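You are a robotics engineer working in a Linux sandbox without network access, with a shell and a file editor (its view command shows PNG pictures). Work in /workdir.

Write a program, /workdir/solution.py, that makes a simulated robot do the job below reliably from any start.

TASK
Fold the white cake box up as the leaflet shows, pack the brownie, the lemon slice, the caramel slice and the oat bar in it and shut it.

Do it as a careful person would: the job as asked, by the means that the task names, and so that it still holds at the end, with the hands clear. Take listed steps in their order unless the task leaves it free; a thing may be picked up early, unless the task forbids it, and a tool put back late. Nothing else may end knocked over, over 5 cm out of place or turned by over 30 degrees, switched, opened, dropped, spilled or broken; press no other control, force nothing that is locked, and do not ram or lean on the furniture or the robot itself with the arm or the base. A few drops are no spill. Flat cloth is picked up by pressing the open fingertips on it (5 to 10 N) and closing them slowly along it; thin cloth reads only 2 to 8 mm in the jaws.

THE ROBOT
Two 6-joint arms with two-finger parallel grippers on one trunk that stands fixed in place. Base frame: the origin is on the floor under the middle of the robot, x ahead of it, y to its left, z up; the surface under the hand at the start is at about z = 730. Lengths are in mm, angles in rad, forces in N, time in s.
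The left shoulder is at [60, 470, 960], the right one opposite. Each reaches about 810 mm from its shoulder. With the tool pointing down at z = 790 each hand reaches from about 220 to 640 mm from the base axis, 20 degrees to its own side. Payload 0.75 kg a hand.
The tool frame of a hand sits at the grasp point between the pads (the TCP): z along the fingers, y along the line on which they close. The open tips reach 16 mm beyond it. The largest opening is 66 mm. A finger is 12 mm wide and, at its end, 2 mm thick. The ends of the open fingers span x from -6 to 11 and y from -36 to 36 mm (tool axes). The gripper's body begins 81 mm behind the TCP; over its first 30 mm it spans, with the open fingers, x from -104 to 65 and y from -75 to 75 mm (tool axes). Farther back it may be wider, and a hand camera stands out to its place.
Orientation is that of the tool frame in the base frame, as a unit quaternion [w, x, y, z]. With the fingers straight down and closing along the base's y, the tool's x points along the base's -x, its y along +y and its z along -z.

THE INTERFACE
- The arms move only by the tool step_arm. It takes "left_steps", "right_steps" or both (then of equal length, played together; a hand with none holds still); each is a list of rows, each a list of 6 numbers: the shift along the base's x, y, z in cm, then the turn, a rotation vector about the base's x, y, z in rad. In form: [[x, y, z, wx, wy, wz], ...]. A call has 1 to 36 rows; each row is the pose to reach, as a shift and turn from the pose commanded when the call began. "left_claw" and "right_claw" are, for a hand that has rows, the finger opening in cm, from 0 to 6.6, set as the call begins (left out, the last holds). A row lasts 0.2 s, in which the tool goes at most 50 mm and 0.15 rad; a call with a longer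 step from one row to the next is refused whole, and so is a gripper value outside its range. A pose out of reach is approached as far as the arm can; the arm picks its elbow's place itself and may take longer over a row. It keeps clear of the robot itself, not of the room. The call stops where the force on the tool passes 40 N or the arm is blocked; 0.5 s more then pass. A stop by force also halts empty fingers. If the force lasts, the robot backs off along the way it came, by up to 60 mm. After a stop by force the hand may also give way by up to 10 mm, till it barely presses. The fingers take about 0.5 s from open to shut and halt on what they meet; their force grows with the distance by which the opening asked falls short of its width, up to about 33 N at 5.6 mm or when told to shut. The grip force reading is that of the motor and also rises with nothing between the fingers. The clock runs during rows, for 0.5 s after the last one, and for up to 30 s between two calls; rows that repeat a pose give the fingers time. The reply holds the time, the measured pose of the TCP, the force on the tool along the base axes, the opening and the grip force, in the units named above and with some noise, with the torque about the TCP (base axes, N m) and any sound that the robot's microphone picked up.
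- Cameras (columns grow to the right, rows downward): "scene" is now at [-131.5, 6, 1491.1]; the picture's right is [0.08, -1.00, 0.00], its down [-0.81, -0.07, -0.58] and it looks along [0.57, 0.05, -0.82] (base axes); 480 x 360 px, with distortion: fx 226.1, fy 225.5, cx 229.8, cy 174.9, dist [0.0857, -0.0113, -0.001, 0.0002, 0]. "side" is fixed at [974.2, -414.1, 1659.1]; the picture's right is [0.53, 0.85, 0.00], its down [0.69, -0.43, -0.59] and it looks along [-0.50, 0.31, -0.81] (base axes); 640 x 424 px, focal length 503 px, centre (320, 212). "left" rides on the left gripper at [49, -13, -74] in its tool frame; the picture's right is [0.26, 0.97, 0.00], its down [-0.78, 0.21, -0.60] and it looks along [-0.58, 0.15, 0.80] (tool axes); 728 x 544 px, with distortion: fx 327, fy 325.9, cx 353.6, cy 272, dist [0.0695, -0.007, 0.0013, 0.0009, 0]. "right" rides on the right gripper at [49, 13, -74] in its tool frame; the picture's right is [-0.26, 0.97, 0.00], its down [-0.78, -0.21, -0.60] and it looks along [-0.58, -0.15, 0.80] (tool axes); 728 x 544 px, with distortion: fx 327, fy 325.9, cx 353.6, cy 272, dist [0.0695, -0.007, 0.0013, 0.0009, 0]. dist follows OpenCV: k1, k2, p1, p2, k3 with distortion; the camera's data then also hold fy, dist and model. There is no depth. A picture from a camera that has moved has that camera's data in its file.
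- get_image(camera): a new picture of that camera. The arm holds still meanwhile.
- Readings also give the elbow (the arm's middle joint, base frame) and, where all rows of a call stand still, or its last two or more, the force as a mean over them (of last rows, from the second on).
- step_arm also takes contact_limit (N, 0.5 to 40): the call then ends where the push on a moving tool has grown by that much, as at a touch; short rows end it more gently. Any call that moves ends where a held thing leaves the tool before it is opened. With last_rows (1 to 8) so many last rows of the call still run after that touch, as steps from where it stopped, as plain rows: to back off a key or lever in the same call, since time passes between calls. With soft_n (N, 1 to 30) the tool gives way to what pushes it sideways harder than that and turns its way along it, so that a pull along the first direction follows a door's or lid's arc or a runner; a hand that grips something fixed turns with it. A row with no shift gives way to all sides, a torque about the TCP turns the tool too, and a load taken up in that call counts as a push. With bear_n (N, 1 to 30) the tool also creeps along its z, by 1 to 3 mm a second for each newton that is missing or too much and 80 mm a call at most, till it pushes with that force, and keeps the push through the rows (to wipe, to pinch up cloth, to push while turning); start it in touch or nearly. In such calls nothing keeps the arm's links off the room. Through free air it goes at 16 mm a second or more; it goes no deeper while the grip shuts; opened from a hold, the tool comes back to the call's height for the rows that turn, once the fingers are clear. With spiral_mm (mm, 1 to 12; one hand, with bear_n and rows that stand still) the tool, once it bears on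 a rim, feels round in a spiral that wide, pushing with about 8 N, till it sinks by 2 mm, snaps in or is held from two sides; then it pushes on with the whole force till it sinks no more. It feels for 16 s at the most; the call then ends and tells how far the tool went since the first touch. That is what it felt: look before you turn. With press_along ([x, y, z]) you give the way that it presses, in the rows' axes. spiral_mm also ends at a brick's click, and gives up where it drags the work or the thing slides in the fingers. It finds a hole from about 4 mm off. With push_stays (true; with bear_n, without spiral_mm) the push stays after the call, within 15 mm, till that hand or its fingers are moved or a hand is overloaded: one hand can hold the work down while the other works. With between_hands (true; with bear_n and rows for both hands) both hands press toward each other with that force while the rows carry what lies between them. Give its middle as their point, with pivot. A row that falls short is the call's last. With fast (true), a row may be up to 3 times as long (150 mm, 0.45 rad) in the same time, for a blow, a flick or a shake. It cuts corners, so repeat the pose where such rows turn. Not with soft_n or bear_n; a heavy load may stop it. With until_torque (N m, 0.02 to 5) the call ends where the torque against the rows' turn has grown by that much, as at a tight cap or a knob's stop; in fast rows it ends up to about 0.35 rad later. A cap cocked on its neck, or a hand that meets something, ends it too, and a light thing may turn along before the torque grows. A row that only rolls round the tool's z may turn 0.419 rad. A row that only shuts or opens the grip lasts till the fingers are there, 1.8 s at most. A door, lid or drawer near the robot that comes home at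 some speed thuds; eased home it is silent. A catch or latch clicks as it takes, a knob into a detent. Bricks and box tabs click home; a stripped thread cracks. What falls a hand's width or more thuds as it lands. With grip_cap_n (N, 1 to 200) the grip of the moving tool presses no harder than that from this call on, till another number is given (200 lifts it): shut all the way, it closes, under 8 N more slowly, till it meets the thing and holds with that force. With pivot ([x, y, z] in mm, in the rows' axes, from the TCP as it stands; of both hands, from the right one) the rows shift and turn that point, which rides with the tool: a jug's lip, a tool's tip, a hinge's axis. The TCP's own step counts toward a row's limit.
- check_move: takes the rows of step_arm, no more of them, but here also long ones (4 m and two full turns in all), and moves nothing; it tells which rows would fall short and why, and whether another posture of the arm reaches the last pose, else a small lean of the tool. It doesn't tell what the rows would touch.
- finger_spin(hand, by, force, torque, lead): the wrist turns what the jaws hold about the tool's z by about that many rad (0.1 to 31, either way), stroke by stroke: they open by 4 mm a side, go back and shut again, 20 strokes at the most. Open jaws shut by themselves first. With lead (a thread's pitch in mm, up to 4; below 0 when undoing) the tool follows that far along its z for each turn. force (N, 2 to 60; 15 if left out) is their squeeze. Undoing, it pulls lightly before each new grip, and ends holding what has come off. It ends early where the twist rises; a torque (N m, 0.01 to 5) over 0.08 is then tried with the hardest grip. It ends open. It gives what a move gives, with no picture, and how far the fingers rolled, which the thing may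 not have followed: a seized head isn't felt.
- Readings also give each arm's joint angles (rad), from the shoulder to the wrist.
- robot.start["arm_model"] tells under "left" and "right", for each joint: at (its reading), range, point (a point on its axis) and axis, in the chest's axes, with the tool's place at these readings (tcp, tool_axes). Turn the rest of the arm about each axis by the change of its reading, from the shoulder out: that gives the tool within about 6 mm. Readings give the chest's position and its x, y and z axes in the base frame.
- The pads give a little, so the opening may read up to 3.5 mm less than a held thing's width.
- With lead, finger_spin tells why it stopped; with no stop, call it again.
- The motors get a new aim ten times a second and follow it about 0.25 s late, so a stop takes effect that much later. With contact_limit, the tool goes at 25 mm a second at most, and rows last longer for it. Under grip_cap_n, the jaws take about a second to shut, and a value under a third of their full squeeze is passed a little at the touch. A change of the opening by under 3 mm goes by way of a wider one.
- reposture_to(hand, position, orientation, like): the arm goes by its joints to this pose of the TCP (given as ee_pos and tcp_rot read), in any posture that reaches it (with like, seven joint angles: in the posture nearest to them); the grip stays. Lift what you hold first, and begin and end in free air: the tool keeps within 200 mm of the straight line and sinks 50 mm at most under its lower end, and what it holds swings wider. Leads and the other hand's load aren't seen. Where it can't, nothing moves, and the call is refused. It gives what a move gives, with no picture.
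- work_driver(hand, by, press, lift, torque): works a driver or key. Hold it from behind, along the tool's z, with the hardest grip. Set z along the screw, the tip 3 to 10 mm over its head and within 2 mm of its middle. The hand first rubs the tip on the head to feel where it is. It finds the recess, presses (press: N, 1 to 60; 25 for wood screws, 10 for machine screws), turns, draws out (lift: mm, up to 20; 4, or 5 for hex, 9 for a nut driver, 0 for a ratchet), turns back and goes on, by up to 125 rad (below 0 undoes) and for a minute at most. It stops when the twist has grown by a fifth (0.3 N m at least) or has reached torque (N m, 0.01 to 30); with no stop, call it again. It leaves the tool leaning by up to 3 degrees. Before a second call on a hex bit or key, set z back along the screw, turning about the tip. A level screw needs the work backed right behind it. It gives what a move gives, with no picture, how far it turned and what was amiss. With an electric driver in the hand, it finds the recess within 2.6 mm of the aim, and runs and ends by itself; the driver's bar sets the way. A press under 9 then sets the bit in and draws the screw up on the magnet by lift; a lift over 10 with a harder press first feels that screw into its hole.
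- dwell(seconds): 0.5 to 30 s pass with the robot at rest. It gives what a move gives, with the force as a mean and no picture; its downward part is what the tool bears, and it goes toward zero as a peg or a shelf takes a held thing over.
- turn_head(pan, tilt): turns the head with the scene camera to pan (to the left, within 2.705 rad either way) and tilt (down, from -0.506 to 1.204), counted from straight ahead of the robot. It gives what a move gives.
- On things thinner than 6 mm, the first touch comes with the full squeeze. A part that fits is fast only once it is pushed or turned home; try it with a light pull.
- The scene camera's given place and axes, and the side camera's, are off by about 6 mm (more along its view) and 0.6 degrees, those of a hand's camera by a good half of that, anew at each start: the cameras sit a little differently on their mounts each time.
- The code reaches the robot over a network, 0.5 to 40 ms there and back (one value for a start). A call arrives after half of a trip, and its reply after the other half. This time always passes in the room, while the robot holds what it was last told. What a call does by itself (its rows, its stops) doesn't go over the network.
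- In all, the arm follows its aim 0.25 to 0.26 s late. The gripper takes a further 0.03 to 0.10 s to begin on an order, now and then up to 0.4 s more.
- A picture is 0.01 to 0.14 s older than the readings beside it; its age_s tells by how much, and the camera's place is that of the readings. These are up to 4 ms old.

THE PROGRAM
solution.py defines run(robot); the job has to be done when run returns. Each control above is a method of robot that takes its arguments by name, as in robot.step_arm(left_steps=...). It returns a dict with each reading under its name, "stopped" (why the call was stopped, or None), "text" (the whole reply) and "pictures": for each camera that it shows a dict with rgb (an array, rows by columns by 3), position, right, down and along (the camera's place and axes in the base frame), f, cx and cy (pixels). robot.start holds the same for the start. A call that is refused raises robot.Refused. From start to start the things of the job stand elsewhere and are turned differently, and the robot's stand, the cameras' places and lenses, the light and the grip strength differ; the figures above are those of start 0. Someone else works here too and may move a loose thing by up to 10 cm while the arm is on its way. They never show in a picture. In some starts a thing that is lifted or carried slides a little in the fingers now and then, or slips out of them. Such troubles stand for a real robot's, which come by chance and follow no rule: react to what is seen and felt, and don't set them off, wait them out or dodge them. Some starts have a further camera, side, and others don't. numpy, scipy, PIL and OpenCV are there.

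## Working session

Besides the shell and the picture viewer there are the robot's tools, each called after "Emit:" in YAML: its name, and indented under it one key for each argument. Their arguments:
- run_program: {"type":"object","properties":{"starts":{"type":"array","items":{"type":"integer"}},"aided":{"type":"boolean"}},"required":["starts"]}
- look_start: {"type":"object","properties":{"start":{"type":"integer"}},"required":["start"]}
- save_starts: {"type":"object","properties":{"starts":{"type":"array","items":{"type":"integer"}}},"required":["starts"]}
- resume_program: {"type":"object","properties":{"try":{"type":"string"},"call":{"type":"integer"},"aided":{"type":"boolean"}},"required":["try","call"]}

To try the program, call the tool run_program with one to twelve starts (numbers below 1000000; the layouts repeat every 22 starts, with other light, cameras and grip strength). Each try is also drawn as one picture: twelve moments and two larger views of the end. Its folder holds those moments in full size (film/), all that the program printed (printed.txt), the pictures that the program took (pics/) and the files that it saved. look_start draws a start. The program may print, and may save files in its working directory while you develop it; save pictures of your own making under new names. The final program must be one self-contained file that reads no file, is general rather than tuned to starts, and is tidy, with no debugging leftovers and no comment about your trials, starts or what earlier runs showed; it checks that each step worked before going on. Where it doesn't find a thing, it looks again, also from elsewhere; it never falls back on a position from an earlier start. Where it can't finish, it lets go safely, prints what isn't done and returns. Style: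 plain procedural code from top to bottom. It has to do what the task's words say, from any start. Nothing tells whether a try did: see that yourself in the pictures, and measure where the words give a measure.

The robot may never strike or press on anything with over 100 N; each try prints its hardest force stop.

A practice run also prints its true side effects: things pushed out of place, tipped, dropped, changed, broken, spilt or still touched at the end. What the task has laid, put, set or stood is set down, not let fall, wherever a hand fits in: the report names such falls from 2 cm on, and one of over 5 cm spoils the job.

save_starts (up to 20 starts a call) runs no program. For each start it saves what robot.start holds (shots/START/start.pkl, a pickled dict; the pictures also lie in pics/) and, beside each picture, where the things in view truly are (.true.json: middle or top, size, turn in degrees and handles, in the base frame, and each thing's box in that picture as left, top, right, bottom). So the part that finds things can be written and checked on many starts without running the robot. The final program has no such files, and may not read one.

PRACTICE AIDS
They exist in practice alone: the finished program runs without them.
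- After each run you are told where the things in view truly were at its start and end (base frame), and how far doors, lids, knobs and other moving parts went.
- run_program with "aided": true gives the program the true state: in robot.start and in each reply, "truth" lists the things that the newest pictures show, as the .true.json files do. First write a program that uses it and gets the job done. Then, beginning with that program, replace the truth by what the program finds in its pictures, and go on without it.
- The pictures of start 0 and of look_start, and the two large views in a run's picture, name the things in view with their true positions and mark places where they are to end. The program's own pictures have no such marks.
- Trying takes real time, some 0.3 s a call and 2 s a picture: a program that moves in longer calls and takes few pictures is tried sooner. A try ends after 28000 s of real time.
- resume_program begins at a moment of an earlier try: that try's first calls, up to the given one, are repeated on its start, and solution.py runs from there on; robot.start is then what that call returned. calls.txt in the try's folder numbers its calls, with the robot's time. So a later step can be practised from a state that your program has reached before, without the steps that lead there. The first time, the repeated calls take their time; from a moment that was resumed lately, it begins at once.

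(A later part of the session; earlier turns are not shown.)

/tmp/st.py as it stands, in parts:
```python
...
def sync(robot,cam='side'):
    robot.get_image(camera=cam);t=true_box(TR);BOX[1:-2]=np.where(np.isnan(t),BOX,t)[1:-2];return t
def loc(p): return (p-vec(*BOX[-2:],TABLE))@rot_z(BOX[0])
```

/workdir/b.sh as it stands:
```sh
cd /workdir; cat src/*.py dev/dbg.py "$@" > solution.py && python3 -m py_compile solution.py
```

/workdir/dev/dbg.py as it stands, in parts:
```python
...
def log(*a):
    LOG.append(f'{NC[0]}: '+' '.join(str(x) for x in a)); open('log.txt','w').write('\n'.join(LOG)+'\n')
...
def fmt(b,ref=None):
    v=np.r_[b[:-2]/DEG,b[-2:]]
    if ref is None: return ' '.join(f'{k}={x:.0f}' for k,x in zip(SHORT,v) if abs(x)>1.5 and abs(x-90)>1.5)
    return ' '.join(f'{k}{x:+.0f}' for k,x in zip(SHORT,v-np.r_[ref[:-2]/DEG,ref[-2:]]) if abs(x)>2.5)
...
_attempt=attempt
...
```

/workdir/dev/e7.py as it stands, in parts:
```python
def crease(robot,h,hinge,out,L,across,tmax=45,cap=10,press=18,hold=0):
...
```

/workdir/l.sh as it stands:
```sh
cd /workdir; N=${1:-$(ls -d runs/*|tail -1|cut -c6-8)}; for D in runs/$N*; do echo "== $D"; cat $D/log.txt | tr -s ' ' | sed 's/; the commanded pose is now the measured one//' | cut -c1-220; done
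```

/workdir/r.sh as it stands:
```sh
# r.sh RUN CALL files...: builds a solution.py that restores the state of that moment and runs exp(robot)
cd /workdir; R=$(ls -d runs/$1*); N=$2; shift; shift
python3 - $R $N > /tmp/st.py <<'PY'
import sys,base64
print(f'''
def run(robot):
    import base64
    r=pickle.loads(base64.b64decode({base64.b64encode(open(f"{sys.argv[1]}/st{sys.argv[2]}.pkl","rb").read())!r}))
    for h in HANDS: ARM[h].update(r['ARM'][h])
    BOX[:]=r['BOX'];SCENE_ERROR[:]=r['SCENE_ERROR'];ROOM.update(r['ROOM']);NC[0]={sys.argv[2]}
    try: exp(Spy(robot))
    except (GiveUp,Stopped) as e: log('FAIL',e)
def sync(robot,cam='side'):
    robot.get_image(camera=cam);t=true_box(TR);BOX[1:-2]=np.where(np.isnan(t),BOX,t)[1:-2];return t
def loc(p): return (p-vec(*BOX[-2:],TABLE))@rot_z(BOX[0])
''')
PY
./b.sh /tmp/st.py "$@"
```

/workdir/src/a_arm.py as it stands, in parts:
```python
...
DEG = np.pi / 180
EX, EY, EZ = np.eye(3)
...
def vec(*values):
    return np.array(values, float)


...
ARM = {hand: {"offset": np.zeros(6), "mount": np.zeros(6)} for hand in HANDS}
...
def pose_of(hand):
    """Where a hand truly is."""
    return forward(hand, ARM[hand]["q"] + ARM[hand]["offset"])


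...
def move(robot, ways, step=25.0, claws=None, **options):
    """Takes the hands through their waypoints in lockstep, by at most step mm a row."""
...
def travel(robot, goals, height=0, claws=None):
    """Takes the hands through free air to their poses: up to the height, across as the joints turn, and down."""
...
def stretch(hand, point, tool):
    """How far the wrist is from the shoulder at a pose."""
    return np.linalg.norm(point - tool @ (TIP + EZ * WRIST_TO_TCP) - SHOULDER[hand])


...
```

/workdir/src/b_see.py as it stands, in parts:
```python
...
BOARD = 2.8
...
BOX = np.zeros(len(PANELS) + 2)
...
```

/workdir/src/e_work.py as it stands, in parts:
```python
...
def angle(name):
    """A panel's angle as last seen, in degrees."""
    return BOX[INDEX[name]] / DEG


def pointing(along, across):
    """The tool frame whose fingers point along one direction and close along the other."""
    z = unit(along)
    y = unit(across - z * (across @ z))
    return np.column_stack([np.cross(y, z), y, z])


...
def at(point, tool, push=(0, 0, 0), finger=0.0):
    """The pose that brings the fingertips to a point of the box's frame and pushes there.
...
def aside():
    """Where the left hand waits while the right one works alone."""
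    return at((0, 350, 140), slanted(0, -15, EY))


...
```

```bash
cd /workdir && cat src/c_cal.py src/d_cake.py dev/dbg.py dev/lib.py dev/sub.py
```

```text
# ---------------------------------------------------------------- calibration

# The corners of the tray and how far ahead the table is free.
ROOM = {}
JOINT_SPREAD = vec(0.02, 0.02, 0.02, 0.05, 0.05, 0.05)
MOUNT_SPREAD = vec(4, 4, 4, 0.006, 0.006, 0.006)

# The outline of the open fingers' ends as a hand's camera sees it, in the tool's axes.
FINGER_EDGES = np.array([[(-10.5, 33, -30), (-5.1, 33, 0)], [(-5.1, 33, 0), (4.9, 33, 0)],
                         [(4.9, 34, 0), (10, 39.4, -20)]])
FINGER_EDGES = np.r_[FINGER_EDGES, FINGER_EDGES[:, ::-1] * vec(1, -1, 1)]


def finger_pixels(view, mount, onward=0.0):
    shares = vec(0.3, 0.5, 0.7)[:, None, None] + onward
    points = (FINGER_EDGES[:, 0] * (1 - shares) + FINGER_EDGES[:, 1] * shares).reshape(-1, 3)
    return project(nudged(dict(view, position=view["seat"][0], axes=view["seat"][1]), mount), points)


def finger_outline(views):
    """The pixels of the fingers' outline in the mean of a hand's views, and the weighted way across it at each."""
    mean = np.mean([view["rgb"][..., 0] for view in views], axis=0)
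    state = np.zeros(6)
    for reach in (40, 25, 15, 8, 4):
        pixels = finger_pixels(views[0], state * MOUNT_SPREAD)
        along = finger_pixels(views[0], state * MOUNT_SPREAD, 0.01) - pixels
        across = along[:, ::-1] * vec(1, -1) / np.linalg.norm(along, axis=1, keepdims=True)
        steps = np.arange(-reach, reach, 0.1)
        light = sample(mean, pixels[:, None] + across[:, None] * steps[:, None])
        off = steps[15 + np.argmax(light[:, 30:] - light[:, :-30], axis=1), None]
        pixels, across = pixels + across * off, across / np.sqrt(1 + (3 * off / reach) ** 2)
        state = settle(lambda values: np.r_[values, np.sum(
            (finger_pixels(views[0], values * MOUNT_SPREAD) - pixels) * across, axis=1)], state, 2)[0]
    return views[0], pixels, across


def sighting(view, reaches):
    """The view with its camera's pose in the box's frame, as the flat blank shows it; None if it doesn't."""
    position, axes = camera_pose(view, ARM[view["camera"]]["offset"], ARM[view["camera"]]["mount"])
    seen = dict(view, position=position, axes=axes)
    seen = nudged(seen, fit_edges([seen], BOX, BOX * 0, CAMERA_PLAY * reaches[0] * 0.6, reaches, ALL_PANELS)[2][0])
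    shown, due = support([seen], BOX, ALL_PANELS)
    if shown < max(0.72 * due, 60):
        return None
    turn = rot_z(-BOX[0])
    return dict(view, in_box=(turn @ (seen["position"] - vec(*BOX[-2:], 0)), turn @ seen["axes"]))


def solve_errors(sightings, fingers):
    """Sets the errors of the joints and camera mounts and the box's pose so that they explain the sightings.

    Gives by how much each sighting still misses, as a multiple of what is usual.
    """
    spread = np.r_[JOINT_SPREAD, MOUNT_SPREAD, JOINT_SPREAD, MOUNT_SPREAD, 0.02, 15, 15]

    def misses(state):
        values = state * spread
        errors = dict(zip(HANDS, values[:24].reshape(2, 2, 6)))
        turn, origin = rot_z(BOX[0] + values[24]), vec(*(BOX[-2:] + values[25:]), 0)
        rows = []
        for seen in sightings:
            position, axes = camera_pose(seen, *errors[seen["camera"]])
            rows.append(np.r_[position - origin - turn @ seen["in_box"][0],
                              rotvec(axes @ (turn @ seen["in_box"][1]).T)] / (1.5 * CAMERA_PLAY))
        for view, pixels, across in fingers:
            rows.extend(np.sum((finger_pixels(view, errors[view["camera"]][1]) - pixels) * across, axis=1).reshape(-1, 6))
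        return np.array(rows)

    state, weights = np.zeros(len(spread)), 1
    for _ in range(5):
        state = settle(lambda values: np.r_[values, (weights * misses(values)).ravel()], state)[0]
        squares = np.mean(misses(state) ** 2, axis=1)
        weights = 1 / np.sqrt(1 + squares[:, None] / 4)
    values = state * spread
    for hand, (offset, mount) in zip(HANDS, values[:24].reshape(2, 2, 6)):
        ARM[hand]["offset"], ARM[hand]["mount"] = offset, mount
    BOX[[0, -2, -1]] += values[24:]
    return np.sqrt(squares[:len(sightings)])


def viewpoints(hand, count):
    """Safe poses, as unlike each other as can be, from which a hand's camera sees the blank."""
    target = vec(*BOX[-2:], TABLE) + rot_z(BOX[0]) @ vec(0, 100 * SIGN[hand] - 30, 0)
    target[0] = max(target[0], 340)
    bearing = np.arctan2(*(target - SHOULDER[hand])[1::-1]) / DEG
    poses, joints = [parked(hand)], [inverse(hand, *parked(hand))]
    for swing, lean, roll, distance in itertools.product((-60, -30, 0, 30, 60), (0, 20, 35, 50),
                                                         range(-120, 121, 30), (180, 240, 300)):
        tool = tool_frame(bearing + swing, lean, roll)
        sight = tool @ vec(-0.5, 0, 0.87)
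        point = target - sight * distance - tool @ vec(45, 0, -90)
        corners, q = point + HAND_CORNERS @ tool.T, inverse(hand, point, tool)
        if (sight[2] < -0.6 and 250 < stretch(hand, point, tool) < 570 and 0.5 < q[4] < 2.0 and abs(q[5]) < 2.3
                and np.all(corners > (200, -520, TABLE + 80)) and np.all(corners[:, 0] < ROOM["depth"] - 30)):
            poses.append((point, tool))
            joints.append(q)
    joints = np.array(joints) * vec(3, 3, 3, 1.5, 1.5, 1)
    apart = np.linalg.norm(joints[:, None] - joints, axis=2)
    chosen, tour = [0], [0]
    for _ in range(count):
        chosen.append(apart[chosen[1:] or chosen].min(axis=0).argmax())
    while set(chosen) - set(tour):
        tour.append(min(set(chosen) - set(tour), key=lambda index: apart[tour[-1], index]))
    return [poses[index] for index in tour[1:]]


def survey(robot):
    """Finds the blank, the tray and the free table with the scene camera; gives the view."""
    for pan, tilt in ((0.05, 0.9), (0.3, 0.8), (-0.25, 1.0)):
        read(robot.turn_head(pan=pan, tilt=tilt))
        view = take(robot, "scene")
        box = find_box(view, np.r_[BOX[:-2], 400, -100], np.arange(-90, 91, 5) * DEG)
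        tray = find_tray(view)
        if box is not None and tray is not None:
            BOX[:] = box
            ROOM.update(tray=tray, depth=free_depth(view, box, tray))
            return view
    raise GiveUp("the blank or the tray of cakes is not to be seen")


def calibrate(robot):
    """Measures the errors of the arms and cameras against the flat blank."""
    for _ in range(3):
        survey(robot)
        before, views, fingers = BOX.copy(), [], []
        for hand in HANDS:
            for pose in viewpoints(hand, 10):
                travel(robot, {hand: pose}, claws={hand: 66})
                views.append(take(robot, hand))
            travel(robot, {hand: parked(hand)})
            fingers.append(finger_outline([view for view in views if view["camera"] == hand]))
        scene = survey(robot)
        if np.linalg.norm(BOX[-2:] - before[-2:]) > 4 or abs(BOX[0] - before[0]) > DEG:
            continue
        for reaches in ((36, 26, 16, 10, 6, 4, 3), (12, 7, 4, 3)):
            sightings = [seen for seen in (sighting(view, reaches) for view in views) if seen]
            misses = solve_errors(sightings, fingers)
        good = [seen["camera"] for seen, miss in zip(sightings, misses) if miss < 2.5]
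        for hand in HANDS:
            ARM[hand]["aim"] = pose_of(hand)
        if min(good.count(hand) for hand in HANDS) >= 5:
            change = fit_edges([scene], BOX, BOX * 0, 2 * MOUNT_SPREAD, (10, 6, 3, 2), ALL_PANELS)[2][0]
            SCENE_ERROR[:] += change
            survey(robot)
            return
    raise GiveUp("the hands' cameras don't agree on where the blank lies")


# ---------------------------------------------------------------- seeing the cakes

# Each cake's length, width and height, and its colours from matt to glossy. A colour is the
# logarithm of red, of green over red and of blue over red, less those of the table's wood.
CAKES = {"brownie": (vec(52, 42, 24), [(-1.5, 0.12, 0.46), (-0.95, 0.07, 0.38), (-0.9, 0.14, 0.48)]),
         "lemon slice": (vec(64, 38, 21), [(0.3, 0.07, -0.65), (0.3, 0.09, -0.3)]),
         "caramel slice": (vec(64, 38, 22), [(-0.5, -0.15, 0.02), (-0.45, -0.03, 0.2)]),
         "oat bar": (vec(75, 38, 22), [(0.07, -0.16, -0.4), (0.2, -0.11, -0.17)])}
OTHER_COLOURS = [(0, 0, 0), (-0.4, -0.02, -0.05), (0.1, 0.11, 0.3), (0.25, 0.22, 0.56), (-0.4, 0.24, 0.62)]
CAKE_FLOOR = TABLE + 3.5


def cake_edges(view, size, poses):
    """How plainly the picture shows the top and foot edges of a cake of this size at each pose (x, y, turn)."""
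    outs = np.repeat([EX, EY, -EX, -EY], 7, axis=0)
    rim = (outs + np.cross(outs, EZ) * np.tile(np.linspace(-0.8, 0.8, 7), 4)[:, None]) * size / 2
    turns = Rotation.from_rotvec(-poses[:, 2:] * EZ).as_matrix()
    feet, outs = rim @ turns + np.c_[poses[:, :2], np.full(len(poses), CAKE_FLOOR)][:, None], outs @ turns
    sight = view["position"] - feet
    step = outs * (0.7 + np.linalg.norm(sight, axis=2, keepdims=True) / view["focal"][0])
    plain = []
    for points in (feet + EZ * size[2], feet):
        inside, outside = (np.log(4 + np.array([sample(view["rgb"][..., c], pixels) for c in range(3)]))
                           for pixels in (project(view, points - step), project(view, points + step)))
        plain.append(np.tanh(np.linalg.norm(inside - outside, axis=0) / 0.5))
    facing = 0.5 * (np.sum(sight * outs, axis=2) > 0)
    return np.sum(plain[0] + facing * plain[1], axis=1) / np.sum(1 + facing, axis=1)


def find_cake(view, name, near, radius, enough):
    """A cake's x, y and turn, sought by its colour and shape within radius of near; None if it doesn't show."""
    size, colours = CAKES[name]
    span = np.arange(-radius - 60, radius + 61, 2.0)
    cells, top = np.dstack(np.meshgrid(span, span, 0, indexing="ij")), vec(*near[:2], CAKE_FLOOR + size[2])
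    pixels = project(view, cells + top)
    rgb = np.dstack([sample(view["rgb"][..., c], pixels, view["wood"][c]) for c in range(3)])
    colour = np.log((cv2.medianBlur(rgb, 3) + 3) / view["wood"])
    colour[..., 1:] -= colour[..., :1]
    known = np.vstack([colours, OTHER_COLOURS] + [other[1] for other in CAKES.values()])
    unlike = np.linalg.norm((colour[:, :, None] - known) / vec(0.3, 0.06, 0.14), axis=3)
    like = np.float32(unlike.argmin(axis=2) < len(colours))
    patch, sight = cells[abs(span) < 61][:, abs(span) < 61], view["position"] - top
    found = []
    for turn in np.arange(0, 180, 7.5) * DEG:
        layers = [(abs((patch - sight * depth / (sight[2] + depth)) @ rot_z(turn)) - size / 2)[..., :2].max(axis=2)
                  for depth in np.linspace(0, size[2], 3)]
        body, ring = layers[0] < 0, abs(np.min(layers, axis=0) - 6) < 4
        scores = cv2.filter2D(like, -1, body / body.sum() - ring / ring.sum()) * (np.linalg.norm(cells, axis=2) <= radius)
        found.append((scores.max(), *(near[:2] + cells.reshape(-1, 3)[scores.argmax(), :2]), turn))
    score, *pose = max(found)
    if score < enough:
        return None
    for step in (1.0, 0.3):
        poses = pose + np.array(list(itertools.product(range(-3, 4), repeat=3))) * vec(1, 1, 2 * DEG) * step
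        pose = poses[cake_edges(view, size, poses).argmax()]
    return pose


import pickle,time
np.set_printoptions(precision=1,suppress=True,linewidth=200)
LOG=[];TR={};ALLT={};REC=[];NC=[0]
def log(*a):
    LOG.append(f'{NC[0]}: '+' '.join(str(x) for x in a)); open('log.txt','w').write('\n'.join(LOG)+'\n')
TN={'front':'front wall','top':'wall top','inner':'inner wall','back':'back wall','lid':'lid','flap':'lid flap'}
for a,b in(('near','right'),('far','left')): TN.update({a+' wall':b+' side',a+' front ear':b+' front ear',a+' back ear':b+' back ear',a+' wing':b+' lid wing'})
SHORT='th F T I B L Fl Sn Efn Ebn Wn Sf Eff Ebf Wf x y'.split()
def true_box(T):
    b=np.full(len(BOX),np.nan)
    for k,n in TN.items():
        if 'white cake box '+n in T: b[INDEX[k]]=T['white cake box '+n]['now']*DEG
    t=T.get('white cake box')
    if t: b[0]=wrap((t['yaw']+180)*DEG);b[-2:]=t['centre'][:2]
    return b
def state(): return dict(ARM={h:dict(ARM[h]) for h in HANDS},BOX=BOX.copy(),SCENE_ERROR=SCENE_ERROR.copy(),ROOM=dict(ROOM))
class Spy:
    def __init__(s,r): s.r=r;s.start=r.start;s.Refused=r.Refused
    def __getattr__(s,n):
        def f(**k):
            NC[0]+=1
            try: r=getattr(s.r,n)(**k)
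            except s.Refused as e: log('REFUSED',n,str(e)[:200]);raise
            if r.get('stopped'): log('STOP',r['stopped'][:150])
            for l in r['text'].splitlines():
                if 'heard' in l or 'reach' in l: log(l[:200])
            if n=='get_image':
                TR.clear();TR.update({t['name']:t for t in r.get('truth',[])})
                ALLT.update(TR)
                REC.append(dict(state(),n=NC[0],cam=k['camera'],truth=dict(TR),pic={a:b for a,b in r['pictures'][k['camera']].items() if a!='rgb'}));pickle.dump(REC,open('rec.pkl','wb'))
            return r
        return f
def fmt(b,ref=None):
    v=np.r_[b[:-2]/DEG,b[-2:]]
    if ref is None: return ' '.join(f'{k}={x:.0f}' for k,x in zip(SHORT,v) if abs(x)>1.5 and abs(x-90)>1.5)
    return ' '.join(f'{k}{x:+.0f}' for k,x in zip(SHORT,v-np.r_[ref[:-2]/DEG,ref[-2:]]) if abs(x)>2.5)
_believe=believe
def believe(views,guess,moved):
    t=time.time();REC[-1].update(moved=moved,nv=len(views),guess=guess.copy());pickle.dump(REC,open('rec.pkl','wb'))
    ok=_believe(views,guess,moved);T={}
    for r in REC[-len(views):]: T.update(r['truth'])
    tb=true_box(T);log('  see' if ok else '  UNSEEN',fmt(BOX),'| err',fmt(BOX,tb))
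    if CHEAT and T:
        bad=abs(tb-BOX)>np.r_[np.full(len(PANELS),6*DEG),7,7];BOX[bad]=tb[bad];return True
    return ok
CHEAT=1
_attempt=attempt
def attempt(robot,action,*a):
    log(action.__name__,*[x for x in a if isinstance(x,(str,list))]);pickle.dump(state(),open(f'st{NC[0]}.pkl','wb'))
    return _attempt(robot,action,*a)
_run=run
def print(*a): log(*a)
def run(robot): _run(Spy(robot))
import glob,pickle,json,time,sys
for f in sorted(glob.glob('/workdir/src/*.py')): exec(compile(open(f).read(),f,'exec'))
from u import load,sheet
from lay import truth
from PIL import Image
np.set_printoptions(precision=1,suppress=True,linewidth=200)
def overlay(view,box,S=1):
    v=np.clip(view['rgb']*235/np.percentile(view['rgb'],99.5),0,255).astype(np.uint8).copy()
    m=match_edges(view,box,2.,ALL_PANELS)
    for p,o,a,g in zip(m['pixel'],m['off'],m['across'],m['plain']):
        cv2.circle(v,tuple(int(round(z)) for z in p-a*o),S,(0,160,255) if g>.5 and abs(o)<1.5 else (255,0,0),-1)
    return v
def restore(r):
    for h in HANDS: ARM[h].update(r['ARM'][h])
    BOX[:]=r['BOX'];SCENE_ERROR[:]=r['SCENE_ERROR'];ROOM.update(r['ROOM'])
def recs(run):
    R=pickle.load(open(run+'/rec.pkl','rb'));F=[f for f in sorted(glob.glob(run+'/pics/*.png'),key=lambda x:int(x.split('/')[-1].split('_')[0])) if '/000_' not in f]
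    for r,f in zip(R,F[-len(R):]): r['file']=f
    return R
def vw(r): return view_of(r['cam'],dict(r['pic'],rgb=np.array(Image.open(r['file']).convert('RGB'))))
def cake_sets():
    for i in range(22):
        s=pickle.load(open(f'shots/{i}/start.pkl','rb'));T=truth(i);SCENE_ERROR[:]=0;BOX[:]=0
        BOX[0]=(T['white cake box']['yaw']+180)*DEG;BOX[-2:]=T['white cake box']['centre'][:2]
        v=view_of('scene',s['pictures']['scene']);yield f's{i}',nudged(v,fit_edges([v], BOX, BOX * 0, 2 * MOUNT_SPREAD, (10, 6, 3, 2), ALL_PANELS)[2][0]),T
    for i in(11,13):
        s=pickle.load(open(f'shots/{i}/start.pkl','rb'));read(s);seat_cameras(s);C=pickle.load(open(f'dev/005_start{i}.pkl','rb'))
        for h in HANDS: ARM[h]['offset'],ARM[h]['mount']=C[h]
        for k,(h,p,R,r,c) in enumerate(pickle.load(open(f'runs/005_start{i}/cal.pkl','rb'))): yield f'c{i}_{k}',view_of(h,c),truth(i)
    R=recs('runs/060_start113');restore(R[-1])
    for r in R: yield f"r{r['n']}",vw(r),r['truth']
def sub(f,*pairs):
    import glob
    f=glob.glob('/workdir/src/'+f+'_*')[0] if len(f)==1 else f
    s=open(f).read()
    for a,b in zip(pairs[::2],pairs[1::2]):
        assert a in s,(f,a)
        s=s.replace(a,b)
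    open(f,'w').write(s)
```

```bash
cd /workdir && ./r.sh 061 63 dev/x1.py && echo ok
```

```text
ok
```

Emit:
resume_program:
  try: "061_start123"
  call: 63
  aided: true

```text
start 123: the program ran to its end; ended at 327 s after 130 calls; force stops 0; side effects: none; picture: runs/063_start123/film.png
truly, at the start (base frame, mm): white cake box middle [426.0, -54.0, 731.0], turned -171.0 degrees; brownie middle [276.0, 260.0, 746.0], turned -93.0 degrees; white cake box inside top [426.0, -56.0, 733.0], turned -171.0 degrees; lemon slice middle [348.0, 259.0, 744.0], turned -98.0 degrees; caramel slice middle [420.0, 253.0, 745.0], turned -100.0 degrees; oat bar middle [491.0, 239.0, 745.0], turned -94.0 degrees; small steel tray middle [383.0, 252.0, 735.0], turned -96.0 degrees; chimney biscuit middle [468.0, 478.0, 766.0], turned -90.0 degrees; white cake box right front ear middle [282.0, 36.0, 731.0], turned to -0.0 degrees (shut 90.0, open 0.0); white cake box right side middle [300.0, -75.0, 731.0], turned to 0.0 degrees (shut 90.0, open 0.0); forked tree biscuit middle [516.0, 478.0, 776.0], turned -90.0 degrees; white cake box inner wall middle [398.0, 113.0, 731.0], turned to -0.0 degrees (shut 90.0, open 0.0); white cake box front wall middle [407.0, 57.0, 731.0], turned to -0.0 degrees (shut 90.0, open 0.0); forked tree biscuit middle [564.0, 478.0, 776.0], turned -90.0 degrees; white cake box wall top middle [402.0, 85.0, 731.0], turned to -0.0 degrees (shut 90.0, open 0.0); white cake box right back ear middle [319.0, -185.0, 731.0], turned to 0.0 degrees (shut 90.0, open 0.0)
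truly, at the end (base frame, mm): white cake box middle [407.0, -148.0, 732.0], turned -177.0 degrees; brownie middle [276.0, 260.0, 746.0], turned -93.0 degrees; white cake box inside top [407.0, -150.0, 733.0], turned -177.0 degrees; lemon slice middle [348.0, 259.0, 744.0], turned -98.0 degrees; caramel slice middle [420.0, 253.0, 745.0], turned -100.0 degrees; oat bar middle [491.0, 239.0, 745.0], turned -94.0 degrees; white cake box inner wall middle [399.0, 21.0, 732.0], turned to 0.3 degrees (shut 90.0, open 0.0); white cake box wall top middle [400.0, -7.0, 732.0], turned to 0.8 degrees (shut 90.0, open 0.0); white cake box front wall middle [402.0, -36.0, 732.0], turned to -0.0 degrees (shut 90.0, open 0.0); white cake box right front ear middle [275.0, -42.0, 732.0], turned to 0.0 degrees (shut 90.0, open 0.0); small steel tray middle [383.0, 252.0, 735.0], turned -96.0 degrees; white cake box right side middle [280.0, -155.0, 732.0], turned to 0.1 degrees (shut 90.0, open 0.0); white cake box left front ear middle [528.0, -30.0, 732.0], turned to 0.2 degrees (shut 90.0, open 0.0); white cake box left side middle [534.0, -142.0, 732.0], turned to 0.3 degrees (shut 90.0, open 0.0); white cake box back wall middle [413.0, -261.0, 732.0], turned to -0.0 degrees (shut 90.0, open 0.0); white cake box right back ear middle [286.0, -266.0, 732.0], turned to 0.2 degrees (shut 90.0, open 0.0)
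truly, parts that move: white cake box right front ear turns from 90 (shut) to 0 (open) degrees: -0 at the start, -0 to 0.1 on the way, 0 at the end; white cake box right side turns from 90 (shut) to 0 (open) degrees: 0 at the start, 0 to 13.9 on the way, 0.1 at the end; white cake box inner wall turns from 90 (shut) to 0 (open) degrees: -0 at the start, -0 to 6.5 on the way, 0.3 at the end; white cake box front wall turns from 90 (shut) to 0 (open) degrees: -0 at the start, -0.2 to -0 on the way, -0 at the end; white cake box wall top turns from 90 (shut) to 0 (open) degrees: -0 at the start, -0 to 6.8 on the way, 0.8 at the end; white cake box right back ear turns from 90 (shut) to 0 (open) degrees: 0 at the start, 0 to 0.2 on the way, 0.2 at the end; white cake box back wall turns from 90 (shut) to 0 (open) degrees: -0 at the start, -0 to 0.2 on the way, -0 at the end; white cake box left front ear turns from 90 (shut) to 0 (open) degrees: 0 at the start, 0 to 0.2 on the way, 0.2 at the end
```

```bash
cd /workdir && ./l.sh
```

```text
== runs/063_start123
72: far 15 -1.3 in -8.7,2.4 dz -0.7 w65.6 g0 F3,24 | in -7.8,2.4 dz -0.9 w56.8 g13 F15,13 | in -7.7,2.7 dz 7.5 w55.8 g13 F12,15 | 9.2
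79: far 15 -2 in -10.6,2.2 dz -2.0 w66.0 g0 F8,27 | in -10.5,2.4 dz -2.2 w59.0 g14 F10,15 | in -10.7,2.6 dz 7.5 w59.0 g12 F10,15 | 11.7
86: far 15 -2.7 in -11.5,2.4 dz -2.9 w65.7 g0 F-2,27 | in -7.6,2.5 dz -2.3 w56.5 g13 F15,11 | in -6.4,2.8 dz 7.7 w54.5 g12 F14,13 | 12.2
93: far 9 -1.3 in -10.5,2.1 dz -1.4 w66.0 g0 F-4,24 | in -10.5,2.5 dz -1.6 w59.0 g9 F10,13 | in -10.3,2.4 dz 5.7 w47.4 g0 F2,18 | 0.3
100: far 9 -2 in -10.2,2.1 dz -1.9 w65.6 g0 F1,25 | in -10.2,2.5 dz -2.0 w59.9 g8 F13,14 | in -10.5,2.6 dz 7.6 w59.2 g8 F11,15 | 12.1
107: far 9 -2.7 in -8.4,2.3 dz -2.5 w66.0 g0 F4,24 | in -8.5,2.5 dz -2.5 w58.0 g8 F11,14 | in -8.3,2.5 dz 7.9 w57.0 g7 F13,14 | 12.3
114: nea 15 -1.3 in -9.7,2.4 dz -1.0 w65.4 g0 F4,23 | in -9.8,2.4 dz -1.3 w60.6 g13 F6,29 | in -10.0,2.7 dz 8.1 w59.9 g12 F7,28 | 9.5
121: nea 15 -2 in -10.3,2.5 dz -2.0 w65.3 g0 F5,26 | in -10.1,2.5 dz -2.0 w61.2 g15 F1,22 | in -10.3,2.4 dz 8.3 w60.5 g14 F7,27 | 12.4
128: nea 15 -2.7 in -10.6,2.8 dz -2.9 w66.1 g0 F2,27 | in -9.3,2.5 dz -2.7 w61.0 g12 F7,30 | in -9.0,2.6 dz 8.4 w60.2 g13 F8,30 | 12.7
135: nea 9 -1.3 in -9.6,2.4 dz -1.1 w65.3 g0 F2,26 | in -9.7,2.7 dz -1.4 w61.5 g8 F7,26 | in -9.8,2.6 dz 6.5 w49.4 g0 F4,28 | 1.3
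142: nea 9 -2 in -10.1,2.6 dz -1.9 w65.4 g0 F2,24 | in -10.4,2.5 dz -2.0 w62.0 g8 F7,26 | in -10.5,2.8 dz 8.9 w61.6 g8 F6,25 | 13.9
149: nea 9 -2.7 in -11.5,2.6 dz -2.8 w66.1 g0 F2,25 | in -10.3,2.6 dz -2.8 w64.8 g8 F5,27 | in -10.7,2.6 dz 8.5 w61.8 g8 F8,28 | 12.9
157: top 15 -1.3 in -6.0,2.8 dz -0.7 w66.2 g0 F2,24 | in -9.6,2.6 dz -1.3 w64.2 g12 F14,13 | in -9.1,2.9 dz 9.1 w62.5 g12 F6,16 | 10.2
164: top 15 -2 in -8.6,2.6 dz -2.4 w66.0 g0 F3,25 | in -8.2,2.8 dz -2.1 w61.1 g13 F11,14 | in -7.9,2.9 dz 8.3 w60.6 g12 F10,16 | 13.3
171: top 15 -2.7 in -7.2,2.9 dz -2.8 w66.1 g0 F4,26 | in -6.6,3.0 dz -2.7 w59.6 g13 F9,14 | in -6.8,2.9 dz 8.0 w59.2 g12 F10,16 | 12.5
178: top 9 -1.3 in -5.8,2.8 dz -0.9 w66.2 g0 F8,23 | in -7.2,2.9 dz -1.2 w57.9 g8 F11,13 | in -7.2,2.9 dz 7.7 w57.6 g8 F9,16 | 10.8
185: top 9 -2 in -6.2,2.8 dz -2.0 w65.9 g0 F-8,25 | in -6.5,2.8 dz -1.7 w59.7 g8 F12,15 | in -6.7,2.8 dz 8.2 w59.5 g8 F11,15 | 12.8
192: top 9 -2.7 in -7.6,2.9 dz -2.8 w65.4 g0 F-7,27 | in -7.4,3.0 dz -2.5 w61.6 g9 F13,14 | in -7.5,2.6 dz 8.3 w61.4 g8 F11,16 | 13.0
```

```bash
cd /workdir && cat > dev/x1.py <<'EOF'
def exp(robot):
    h='right';t0=sync(robot,h);off=(BOX-t0)[[0,-2,-1]];log(off,fmt(BOX))
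    for names,crease,out,length,across in((['top','inner'],vec(-15,139.3,0),EY,54,EY),(['top','inner'],vec(-55,142,0),EY,54,EY)):
        inset=62-length
        def pose(lean, opening, force=0, height=0, inward=0, leverage=1):
            point, tool, push = at(crease + (BOARD + height) * EZ - inset * out, pointing(out * np.tan(lean * DEG) - EZ, across),-force * EZ - inward * out, -(out @ across) * opening / 2)
            return point, tool, push * vec(1, 1, 1, leverage, leverage, leverage)
        def st():
            p,R=pose_of(h);w=ARM[h]['width'];s=out@across;a,b=loc(p-R[:,1]*s*w/2)-crease,loc(p+R[:,1]*s*w/2)-crease
            return f"in {a@out:.1f},{a[2]:.1f} dz {b[2]-a[2]:.1f} w{w:.1f} g{ARM[h]['grip']:.0f} F{ARM[h]['force']@out:.0f},{ARM[h]['force'][2]:.0f} |"
        def lean(): return np.arcsin(pose_of(h)[1][2,1]*(out@across))/DEG
        travel(robot,{'left':aside()},60)
        log('stretch',stretch(h,*pose(-2,66)[:2]))
        for cap,l0 in((10,-2.4),(10,-.5),(10,-4.5)):
            def go(robot):
                level=l0
                travel(robot, {h: pose(level, 66, 0, 8)}, 20, {h: 66})
                move(robot, {h: [pose(level, 66), pose(level, 66, 10, leverage=0)]}, 3)
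                for _ in range(4):
                    move(robot, {h: [pose(level, 66, 24, leverage=0)]*2}, 3);level=lean();S.append(round(level,2))
                S.append(st());tilt=level+.3
                move(robot, {h: [pose(tilt+.2, 66, 20, leverage=0.3)]*2}, 3);S.append(st())
                move(robot, {h: [pose(tilt, 61, 20, 0, 2, 0.3)] * 3}, 4, {h: 46}, grip_cap_n=cap);S.append(st())
                move(robot, {h: [pose(l,61,22,0,2) for l in (0,4,8)]},8);S.append(st())
                sync(robot,h);S.append(round(sum(angle(n) for n in names),1))
                move(robot, {h: [pose(0,61,5),pose(0,66,0,3)]},8,{h:66})
            S=[];_attempt(robot,go);log(crease[0],cap,l0,*S)
            t=sync(robot,h);BOX[[0,-2,-1]]=np.where(np.isnan(t),BOX,t)[[0,-2,-1]]+off
EOF
./r.sh 061 183 dev/x1.py; sed -n 1,200p runs/061_start123/log.txt | tr -s ' ' | cut -c1-170 | head -40
```

```text
51: drag_blank
56: see th=2 x=416 y=-142 | err 
56: drag_blank
61: see th=2 I=2 x=413 y=-143 | err 
63: see th=2 I=2 Ebn=2 x=413 y=-142 | err 
63: hold left
65: prise
74: see th=2 I=2 Sn=18 x=415 y=-142 | err 
74: hold left
74: sweep
80: see th=2 I=2 Sn=87 Ebn=-10 x=417 y=-142 | err Efn+11
82: see th=2 I=2 Sn=87 Efn=-12 Ebn=-10 x=415 y=-144 | err 
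82: hold left
82: prise
91: see I=2 Sn=87 Efn=-12 Ebn=-10 Sf=5 Ebf=2 x=414 y=-144 | err 
91: hold left
91: prise
100: see I=2 Sn=87 Efn=-12 Ebn=-10 Sf=8 Ebf=2 x=408 y=-145 | err 
100: hold left
100: prise
109: see th=-3 I=2 Sn=87 Efn=-12 Ebn=-10 Sf=24 Ebf=2 x=404 y=-145 | err 
109: hold left
109: sweep
115: see th=-6 Sn=87 Efn=-12 Ebn=-10 Sf=88 Eff=-2 x=394 y=-146 | err Sf+5
116: carry_box
123: see I=2 B=-2 L=3 Sn=87 Efn=-12 Ebn=-11 Sf=83 Wf=2 x=401 y=-147 | err L+3
123: push_ears near ['left', 'right']
140: see I=2 L=3 Sn=82 Efn=98 Ebn=103 Sf=83 Wf=2 x=401 y=-149 | err L+3
140: carry_box
147: see th=3 I=2 B=-2 L=3 Sn=82 Efn=97 Ebn=103 Sf=83 x=352 y=-148 | err L+3
147: push_ears far ['left', 'right']
164: UNSEEN th=3 I=2 B=-2 L=3 Sn=82 Efn=97 Ebn=103 Sf=83 x=352 y=-148 | err th-12 Eff-23 Ebf-104 x+26 y+58
164: carry_box
171: see th=4 I=3 L=2 Sn=82 Efn=97 Ebn=102 Sf=83 Eff=23 Ebf=103 x=354 y=-148 | err I+3
171: push_ears far ['left']
183: see th=4 F=-2 I=4 L=2 Sn=82 Efn=98 Ebn=102 Sf=81 Eff=98 Ebf=102 x=356 y=-151 | err 
183: prise
192: see th=5 I=4 L=2 Sn=81 Efn=96 Ebn=102 Sf=81 Eff=98 Ebf=102 x=356 y=-159 | err I+4
192: prise
201: see th=6 I=4 L=2 Sn=81 Efn=96 Ebn=102 Sf=81 Eff=97 Ebf=102 x=358 y=-171 | err I+4
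```

Emit:
resume_program:
  try: "061_start123"
  call: 183
  aided: true

```text
start 123: the program ran to its end; ended at 526 s after 75 calls; force stops 0; side effects: none; picture: runs/064_start123/film.png
truly, at the start (base frame, mm): white cake box middle [426.0, -54.0, 731.0], turned -171.0 degrees; brownie middle [276.0, 260.0, 746.0], turned -93.0 degrees; white cake box inside top [426.0, -56.0, 733.0], turned -171.0 degrees; lemon slice middle [348.0, 259.0, 744.0], turned -98.0 degrees; caramel slice middle [420.0, 253.0, 745.0], turned -100.0 degrees; oat bar middle [491.0, 239.0, 745.0], turned -94.0 degrees; small steel tray middle [383.0, 252.0, 735.0], turned -96.0 degrees; chimney biscuit middle [468.0, 478.0, 766.0], turned -90.0 degrees; white cake box right front ear middle [282.0, 36.0, 731.0], turned to -0.0 degrees (shut 90.0, open 0.0); white cake box right side middle [300.0, -75.0, 731.0], turned to 0.0 degrees (shut 90.0, open 0.0); forked tree biscuit middle [516.0, 478.0, 776.0], turned -90.0 degrees; white cake box inner wall middle [398.0, 113.0, 731.0], turned to -0.0 degrees (shut 90.0, open 0.0); white cake box front wall middle [407.0, 57.0, 731.0], turned to -0.0 degrees (shut 90.0, open 0.0); forked tree biscuit middle [564.0, 478.0, 776.0], turned -90.0 degrees; white cake box wall top middle [402.0, 85.0, 731.0], turned to -0.0 degrees (shut 90.0, open 0.0); white cake box right back ear middle [319.0, -185.0, 731.0], turned to 0.0 degrees (shut 90.0, open 0.0)
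truly, at the end (base frame, mm): white cake box middle [357.0, -165.0, 732.0], turned -175.0 degrees; brownie middle [276.0, 260.0, 746.0], turned -93.0 degrees; white cake box inside top [357.0, -167.0, 733.0], turned -175.0 degrees; lemon slice middle [348.0, 259.0, 744.0], turned -98.0 degrees; caramel slice middle [420.0, 253.0, 745.0], turned -100.0 degrees; oat bar middle [491.0, 239.0, 745.0], turned -94.0 degrees; white cake box inner wall middle [341.0, 3.0, 732.0], turned to 0.3 degrees (shut 90.0, open 0.0); white cake box wall top middle [344.0, -25.0, 732.0], turned to 0.6 degrees (shut 90.0, open 0.0); white cake box front wall middle [347.0, -54.0, 732.0], turned to -0.0 degrees (shut 90.0, open 0.0); white cake box right front ear middle [274.0, -93.0, 761.0], turned to 95.5 degrees (shut 90.0, open 0.0); white cake box left front ear middle [426.0, -79.0, 761.0], turned to 96.3 degrees (shut 90.0, open 0.0); small steel tray middle [383.0, 252.0, 735.0], turned -96.0 degrees; white cake box right side middle [253.0, -176.0, 757.0], turned to 82.3 degrees (shut 90.0, open 0.0); white cake box left side middle [462.0, -155.0, 757.0], turned to 80.9 degrees (shut 90.0, open 0.0); white cake box right back ear middle [288.0, -250.0, 760.0], turned to 102.4 degrees (shut 90.0, open 0.0); white cake box left back ear middle [442.0, -235.0, 761.0], turned to 101.9 degrees (shut 90.0, open 0.0)
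truly, parts that move: white cake box right front ear turns from 90 (shut) to 0 (open) degrees: -0 at the start, -27.8 to 170.9 on the way, 95.5 at the end; white cake box right side turns from 90 (shut) to 0 (open) degrees: 0 at the start, 0 to 148 on the way, 82.3 at the end; white cake box inner wall turns from 90 (shut) to 0 (open) degrees: -0 at the start, -0 to 6.9 on the way, 0.3 at the end; white cake box front wall turns from 90 (shut) to 0 (open) degrees: -0 at the start, -0.2 to 0.5 on the way, -0 at the end; white cake box wall top turns from 90 (shut) to 0 (open) degrees: -0 at the start, -0 to 7.4 on the way, 0.6 at the end; white cake box right back ear turns from 90 (shut) to 0 (open) degrees: 0 at the start, -27.8 to 172 on the way, 102.4 at the end; white cake box back wall turns from 90 (shut) to 0 (open) degrees: -0 at the start, -0.7 to 0.2 on the way, -0 at the end; white cake box left front ear turns from 90 (shut) to 0 (open) degrees: 0 at the start, -8.3 to 170.9 on the way, 96.3 at the end
```

```bash
cd /workdir && ./l.sh
```

```text
== runs/064_start123
184: [-0. -0.4 -0.7] th=4 F=-2 I=4 Sn=82 Efn=96 Ebn=102 Sf=81 Eff=97 Ebf=102 x=356 y=-151
185: stretch 559.9520080738951
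196: -15.0 10 -2.4 -2.23 -2.23 -2.23 -2.22 in -7.4,2.5 dz -2.6 w65.8 g0 F5,27 | in -7.6,2.7 dz -2.0 w66.0 g0 F7,16 | in -7.6,2.8 dz -1.9 w61.0 g9 F8,15 | in -7.7,3.1 dz 8.3 w60.3 g10 F11,16 | 12.7
208: -15.0 10 -0.5 -0.62 -0.95 -0.94 -1.07 in -7.8,2.7 dz -1.2 w65.4 g0 F1,28 | in -7.5,2.9 dz -0.6 w65.2 g0 F9,14 | in -7.8,2.8 dz -0.7 w61.4 g9 F9,18 | in -7.7,2.7 dz 5.8 w46.4 g0 F0,21 | 3.1
220: -15.0 10 -4.5 -3.83 -3.14 -2.79 -2.46 in -7.0,3.0 dz -2.8 w66.0 g0 F9,17 | in -7.1,2.8 dz -1.8 w65.3 g0 F10,14 | in -7.3,2.7 dz -2.4 w60.5 g8 F8,23 | in -7.3,3.0 dz 8.4 w60.0 g10 F11,15 | 14.3
222: stretch 536.2889181522751
233: -55.0 10 -2.4 -1.97 -1.74 -1.74 -1.5 in -5.5,2.9 dz -1.7 w65.4 g0 F10,18 | in -5.7,3.1 dz -0.7 w65.6 g0 F9,14 | in -5.6,2.8 dz -0.8 w59.2 g8 F12,17 | in -5.6,2.8 dz 8.6 w58.7 g11 F8,15 | 11.3
245: -55.0 10 -0.5 -0.13 0.1 0.1 0.2 in -6.2,2.7 dz 0.2 w65.2 g0 F12,26 | in -6.3,2.9 dz 0.9 w65.2 g0 F9,12 | in -7.1,2.8 dz 0.7 w60.0 g8 F7,14 | in -6.9,2.9 dz 5.7 w45.7 g0 F-0,19 | 1.8
257: -55.0 10 -4.5 -4.26 -3.81 -3.31 -2.87 in -6.7,3.4 dz -3.3 w65.3 g0 F5,19 | in -6.9,2.9 dz -2.5 w65.3 g0 F8,15 | in -7.3,2.7 dz -2.5 w60.4 g8 F11,13 | in -7.9,3.0 dz 8.2 w59.8 g10 F9,15 | 13.2
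```

```bash
cd /workdir && sed -n 186,192p runs/061_start123/calls.txt | cut -c1-200; cat > dev/x1.py <<'EOF'
def exp(robot):
    h='right';t0=sync(robot,h);off=(BOX-t0)[[0,-2,-1]]
    for names,crease,out,length,across in((['top','inner'],vec(-15,139.3,0),EY,54,EY),(['top','inner'],vec(-55,142,0),EY,54,EY)):
        inset=62-length;start=0
        def pose(lean, opening, force=0, height=0, inward=0, leverage=1):
            point, tool, push = at(crease + (BOARD + height) * EZ - inset * out, pointing(out * np.tan(lean * DEG) - EZ, across),-force * EZ - inward * out, -(out @ across) * opening / 2)
            return point, tool, push * vec(1, 1, 1, leverage, leverage, leverage)
        def span(lean):
            climb = min(0.8, np.sin(start * DEG) + inset * np.sin(lean * DEG) / length)
            return inset * np.cos(lean * DEG) + length * np.sqrt(1 - climb**2) - 1
        def st():
            p,R=pose_of(h);w=ARM[h]['width'];s=out@across;a,b=loc(p-R[:,1]*s*w/2)-crease,loc(p+R[:,1]*s*w/2)-crease
            t=sync(robot,h)
            return f"in {a@out:.1f},{a[2]:.1f} w{w:.0f} g{ARM[h]['grip']:.0f} T{angle('top'):.0f} I{angle('inner'):.0f} y{t[-1]:.0f}|"
        travel(robot,{'left':aside()},60)
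        for cap,level in((15,-2.7),(10,-2.1)):
            def go(robot):
                travel(robot, {h: pose(level, 66, 0, 8)}, 20, {h: 66})
                move(robot, {h: [pose(level, 66), pose(level, 66, 10, leverage=0),pose(level, 66, 20, leverage=0.3)]}, 3)
                move(robot, {h: [pose(level, 61, 20, 0, 2, 0.3)] * 3}, 4, {h: span(30)-12}, grip_cap_n=cap);S.append(st())
                for ls in((0,4,8),(12,16),(20,24,28)):
                    move(robot, {h: [pose(l,span(l),np.interp(l,(12,40),(22,9)),0,2) for l in ls]},8);S.append(st())
                move(robot, {"right": [pose(30, span(30), 0, 2)]}, claws={"right": span(30) + 2})
                move(robot, {"right": [pose(30, 66, 0, 5), pose(-2.5, 66, 0, 30)]}, 30, {"right": 66}, grip_cap_n=200);S.append(st()[-16:])
            S=[];_attempt(robot,go);log(crease[0],cap,*S)
            t=sync(robot,h);BOX[[0,-2,-1]]=np.where(np.isnan(t),BOX,t)[[0,-2,-1]]+off
        break
EOF
./r.sh 061 183 dev/x1.py
```

```text
186 454.6 s step_arm
187 456.8 s step_arm
188 459.3 s dwell
189 460.0 s step_arm
190 462.1 s step_arm
191 464.7 s step_arm
192 464.7 s get_image
```

Emit:
resume_program:
  try: "061_start123"
  call: 183
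  aided: true

```text
start 123: the program ran to its end; ended at 474 s after 30 calls; force stops 0; side effects: none; picture: runs/065_start123/film.png
truly, at the start (base frame, mm): white cake box middle [426.0, -54.0, 731.0], turned -171.0 degrees; brownie middle [276.0, 260.0, 746.0], turned -93.0 degrees; white cake box inside top [426.0, -56.0, 733.0], turned -171.0 degrees; lemon slice middle [348.0, 259.0, 744.0], turned -98.0 degrees; caramel slice middle [420.0, 253.0, 745.0], turned -100.0 degrees; oat bar middle [491.0, 239.0, 745.0], turned -94.0 degrees; small steel tray middle [383.0, 252.0, 735.0], turned -96.0 degrees; chimney biscuit middle [468.0, 478.0, 766.0], turned -90.0 degrees; white cake box right front ear middle [282.0, 36.0, 731.0], turned to -0.0 degrees (shut 90.0, open 0.0); white cake box right side middle [300.0, -75.0, 731.0], turned to 0.0 degrees (shut 90.0, open 0.0); forked tree biscuit middle [516.0, 478.0, 776.0], turned -90.0 degrees; white cake box inner wall middle [398.0, 113.0, 731.0], turned to -0.0 degrees (shut 90.0, open 0.0); white cake box front wall middle [407.0, 57.0, 731.0], turned to -0.0 degrees (shut 90.0, open 0.0); forked tree biscuit middle [564.0, 478.0, 776.0], turned -90.0 degrees; white cake box wall top middle [402.0, 85.0, 731.0], turned to -0.0 degrees (shut 90.0, open 0.0); white cake box right back ear middle [319.0, -185.0, 731.0], turned to 0.0 degrees (shut 90.0, open 0.0)
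truly, at the end (base frame, mm): white cake box middle [361.0, -167.0, 732.0], turned -173.0 degrees; brownie middle [276.0, 260.0, 746.0], turned -93.0 degrees; white cake box inside top [361.0, -169.0, 733.0], turned -173.0 degrees; lemon slice middle [348.0, 259.0, 744.0], turned -98.0 degrees; caramel slice middle [420.0, 253.0, 745.0], turned -100.0 degrees; oat bar middle [491.0, 239.0, 745.0], turned -94.0 degrees; white cake box inner wall middle [339.0, 1.0, 732.0], turned to -0.2 degrees (shut 90.0, open 0.0); white cake box wall top middle [343.0, -27.0, 732.0], turned to 1.0 degrees (shut 90.0, open 0.0); white cake box front wall middle [346.0, -56.0, 732.0], turned to -0.0 degrees (shut 90.0, open 0.0); white cake box right front ear middle [275.0, -97.0, 761.0], turned to 95.3 degrees (shut 90.0, open 0.0); white cake box left front ear middle [427.0, -78.0, 761.0], turned to 96.2 degrees (shut 90.0, open 0.0); small steel tray middle [383.0, 252.0, 735.0], turned -96.0 degrees; white cake box right side middle [257.0, -181.0, 757.0], turned to 82.3 degrees (shut 90.0, open 0.0); white cake box left side middle [465.0, -154.0, 757.0], turned to 80.9 degrees (shut 90.0, open 0.0); white cake box right back ear middle [294.0, -253.0, 760.0], turned to 102.2 degrees (shut 90.0, open 0.0); white cake box left back ear middle [448.0, -234.0, 761.0], turned to 101.7 degrees (shut 90.0, open 0.0)
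truly, parts that move: white cake box right front ear turns from 90 (shut) to 0 (open) degrees: -0 at the start, -0 to 95.5 on the way, 95.3 at the end; white cake box right side turns from 90 (shut) to 0 (open) degrees: 0 at the start, 0 to 82.3 on the way, 82.3 at the end; white cake box inner wall turns from 90 (shut) to 0 (open) degrees: -0 at the start, -0.4 to 10.9 on the way, -0.2 at the end; white cake box front wall turns from 90 (shut) to 0 (open) degrees: -0 at the start, -0.1 to -0 on the way, -0 at the end; white cake box wall top turns from 90 (shut) to 0 (open) degrees: -0 at the start, -0 to 11.4 on the way, 1 at the end; white cake box right back ear turns from 90 (shut) to 0 (open) degrees: 0 at the start, 0 to 102.5 on the way, 102.2 at the end; white cake box left back ear turns from 90 (shut) to 0 (open) degrees: 101.9 at the start, 101.7 to 101.9 on the way, 101.7 at the end; white cake box left side turns from 90 (shut) to 0 (open) degrees: 81 at the start, 80.9 to 81 on the way, 80.9 at the end
```

```bash
cd /workdir && ./l.sh
```

```text
== runs/065_start123
198: -15.0 15 in -5.5,3.0 w61 g14 T1 I-0 y-148| in -5.5,2.9 w59 g10 T6 I6 y-150| in -3.2,3.3 w51 g8 T8 I11 y-155| in -5.0,3.4 w46 g0 T0 I-0 y-155| g0 T1 I0 y-160|
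212: -15.0 10 in -7.6,3.0 w60 g9 T1 I0 y-160| in -7.7,3.1 w60 g10 T7 I6 y-161| in -8.9,3.2 w60 g9 T11 I11 y-162| in -7.7,3.5 w50 g0 T0 I-0 y-165| g0 T1 I-0 y-167|
```

```bash
cd /workdir && grep -n "def " dev/m.py | head -40; sed -n '/^def prise/,/^def /p;/^def stroke/,/^def /p' dev/m.py | cut -c1-260
```

```text
1:def tips(h):
4:def stroke(robot,h,keys,hinge,out,L,across,tmax=40,cap=15,press=20,enough=14,inward=2):
7:    def Q(t,d,w,F=0,z=0,share=1,i=0):
23:def sweep(robot,h,a0,hinge,out,L,across,end=172,t0=-5,ty=0,hold=0,fend=5):
25:    def S(a,gap=0,load=1):
37:def hold(robot,x,y,hd,lean,roll,f=18,h='left'):
40:def up(robot,h,z=80):
42:def sides(robot):
52:def ears(robot):
56:        def E(h,x,y,z=30):
83:def G(y,z,t,f=(0,0,0),side=1,w=66,tx=0,x=0): return W((x,y,z),F2(tx,t,(0,1,0)),f,(0,side*w/2,0))
84:def front(robot):
91:    def arc(a):
99:def rollover(robot,X=-50,TX=20):
101:    def roll(F,T,I,t,tx,c=3):
128:def wings(robot):
141:def raiselid(robot):
143:    def Q(a,t,dz=0,x=-97.1):
154:def shut(robot):
157:    def Q(b,a,gap=0,rr=110,f=(0,0,0)):
170:    def T(a,fl,rr,f=0):
def stroke(robot,h,keys,hinge,out,L,across,tmax=40,cap=15,press=20,enough=14,inward=2):
    out=vec(*out,0);s=np.sign(out@vec(*across))
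    R=lambda t:fr(out*np.sin(t*DEG)-EZ*np.cos(t*DEG),across)
    def Q(t,d,w,F=0,z=0,share=1,i=0):
        p=W(vec(*hinge,2.8+z)-out*d,R(t),-F*EZ-i*out,(0,-s*w/2,0));p[2][3:]*=share;return p
    move(robot,{h:[Q(-2.5,10,66,0,70)]},claws={h:66})
    for cyc in range(4):
        fix(robot);sync(robot,h);a0=max(0,sum(A[k] for k in keys));log(keys,round(a0/DEG))
        if a0>enough*DEG or cyc>2: return a0
        d=62-L*np.cos(a0)
        move(robot,{h:[Q(-2.5,d,66,0,8)]})
        move(robot,{h:[Q(-2.5,d,66),Q(-2.5,d,66,press/2,share=0),Q(-2.5,d,66,press,share=.3)]},3);tips(h)
        rel=lambda t:np.arcsin(min(.8,(L*np.sin(a0)+d*np.sin(t*DEG))/L))
        w=lambda t:d*np.cos(t*DEG)+L*np.cos(rel(t))-1
        _move(robot,{h:[Q(-2.7,d,61,press,share=.3,i=inward)]*3},4,claws={h:w(tmax)-12},grip_cap_n=cap);tips(h)
        _move(robot,{h:[Q(t,d,w(t),np.interp(t,(12,40),(press+2,9)),i=inward) for t in np.arange(0,tmax+1,4)]},8);tips(h)
        snap(robot,'top',h)
        move(robot,{h:[Q(tmax,d,w(tmax),0,2)]},claws={h:w(tmax)+2})
        move(robot,{h:[Q(tmax,d,66,0,5),Q(-2.5,d,66,0,30)]},30,claws={h:66})
def sweep(robot,h,a0,hinge,out,L,across,end=172,t0=-5,ty=0,hold=0,fend=5):
```

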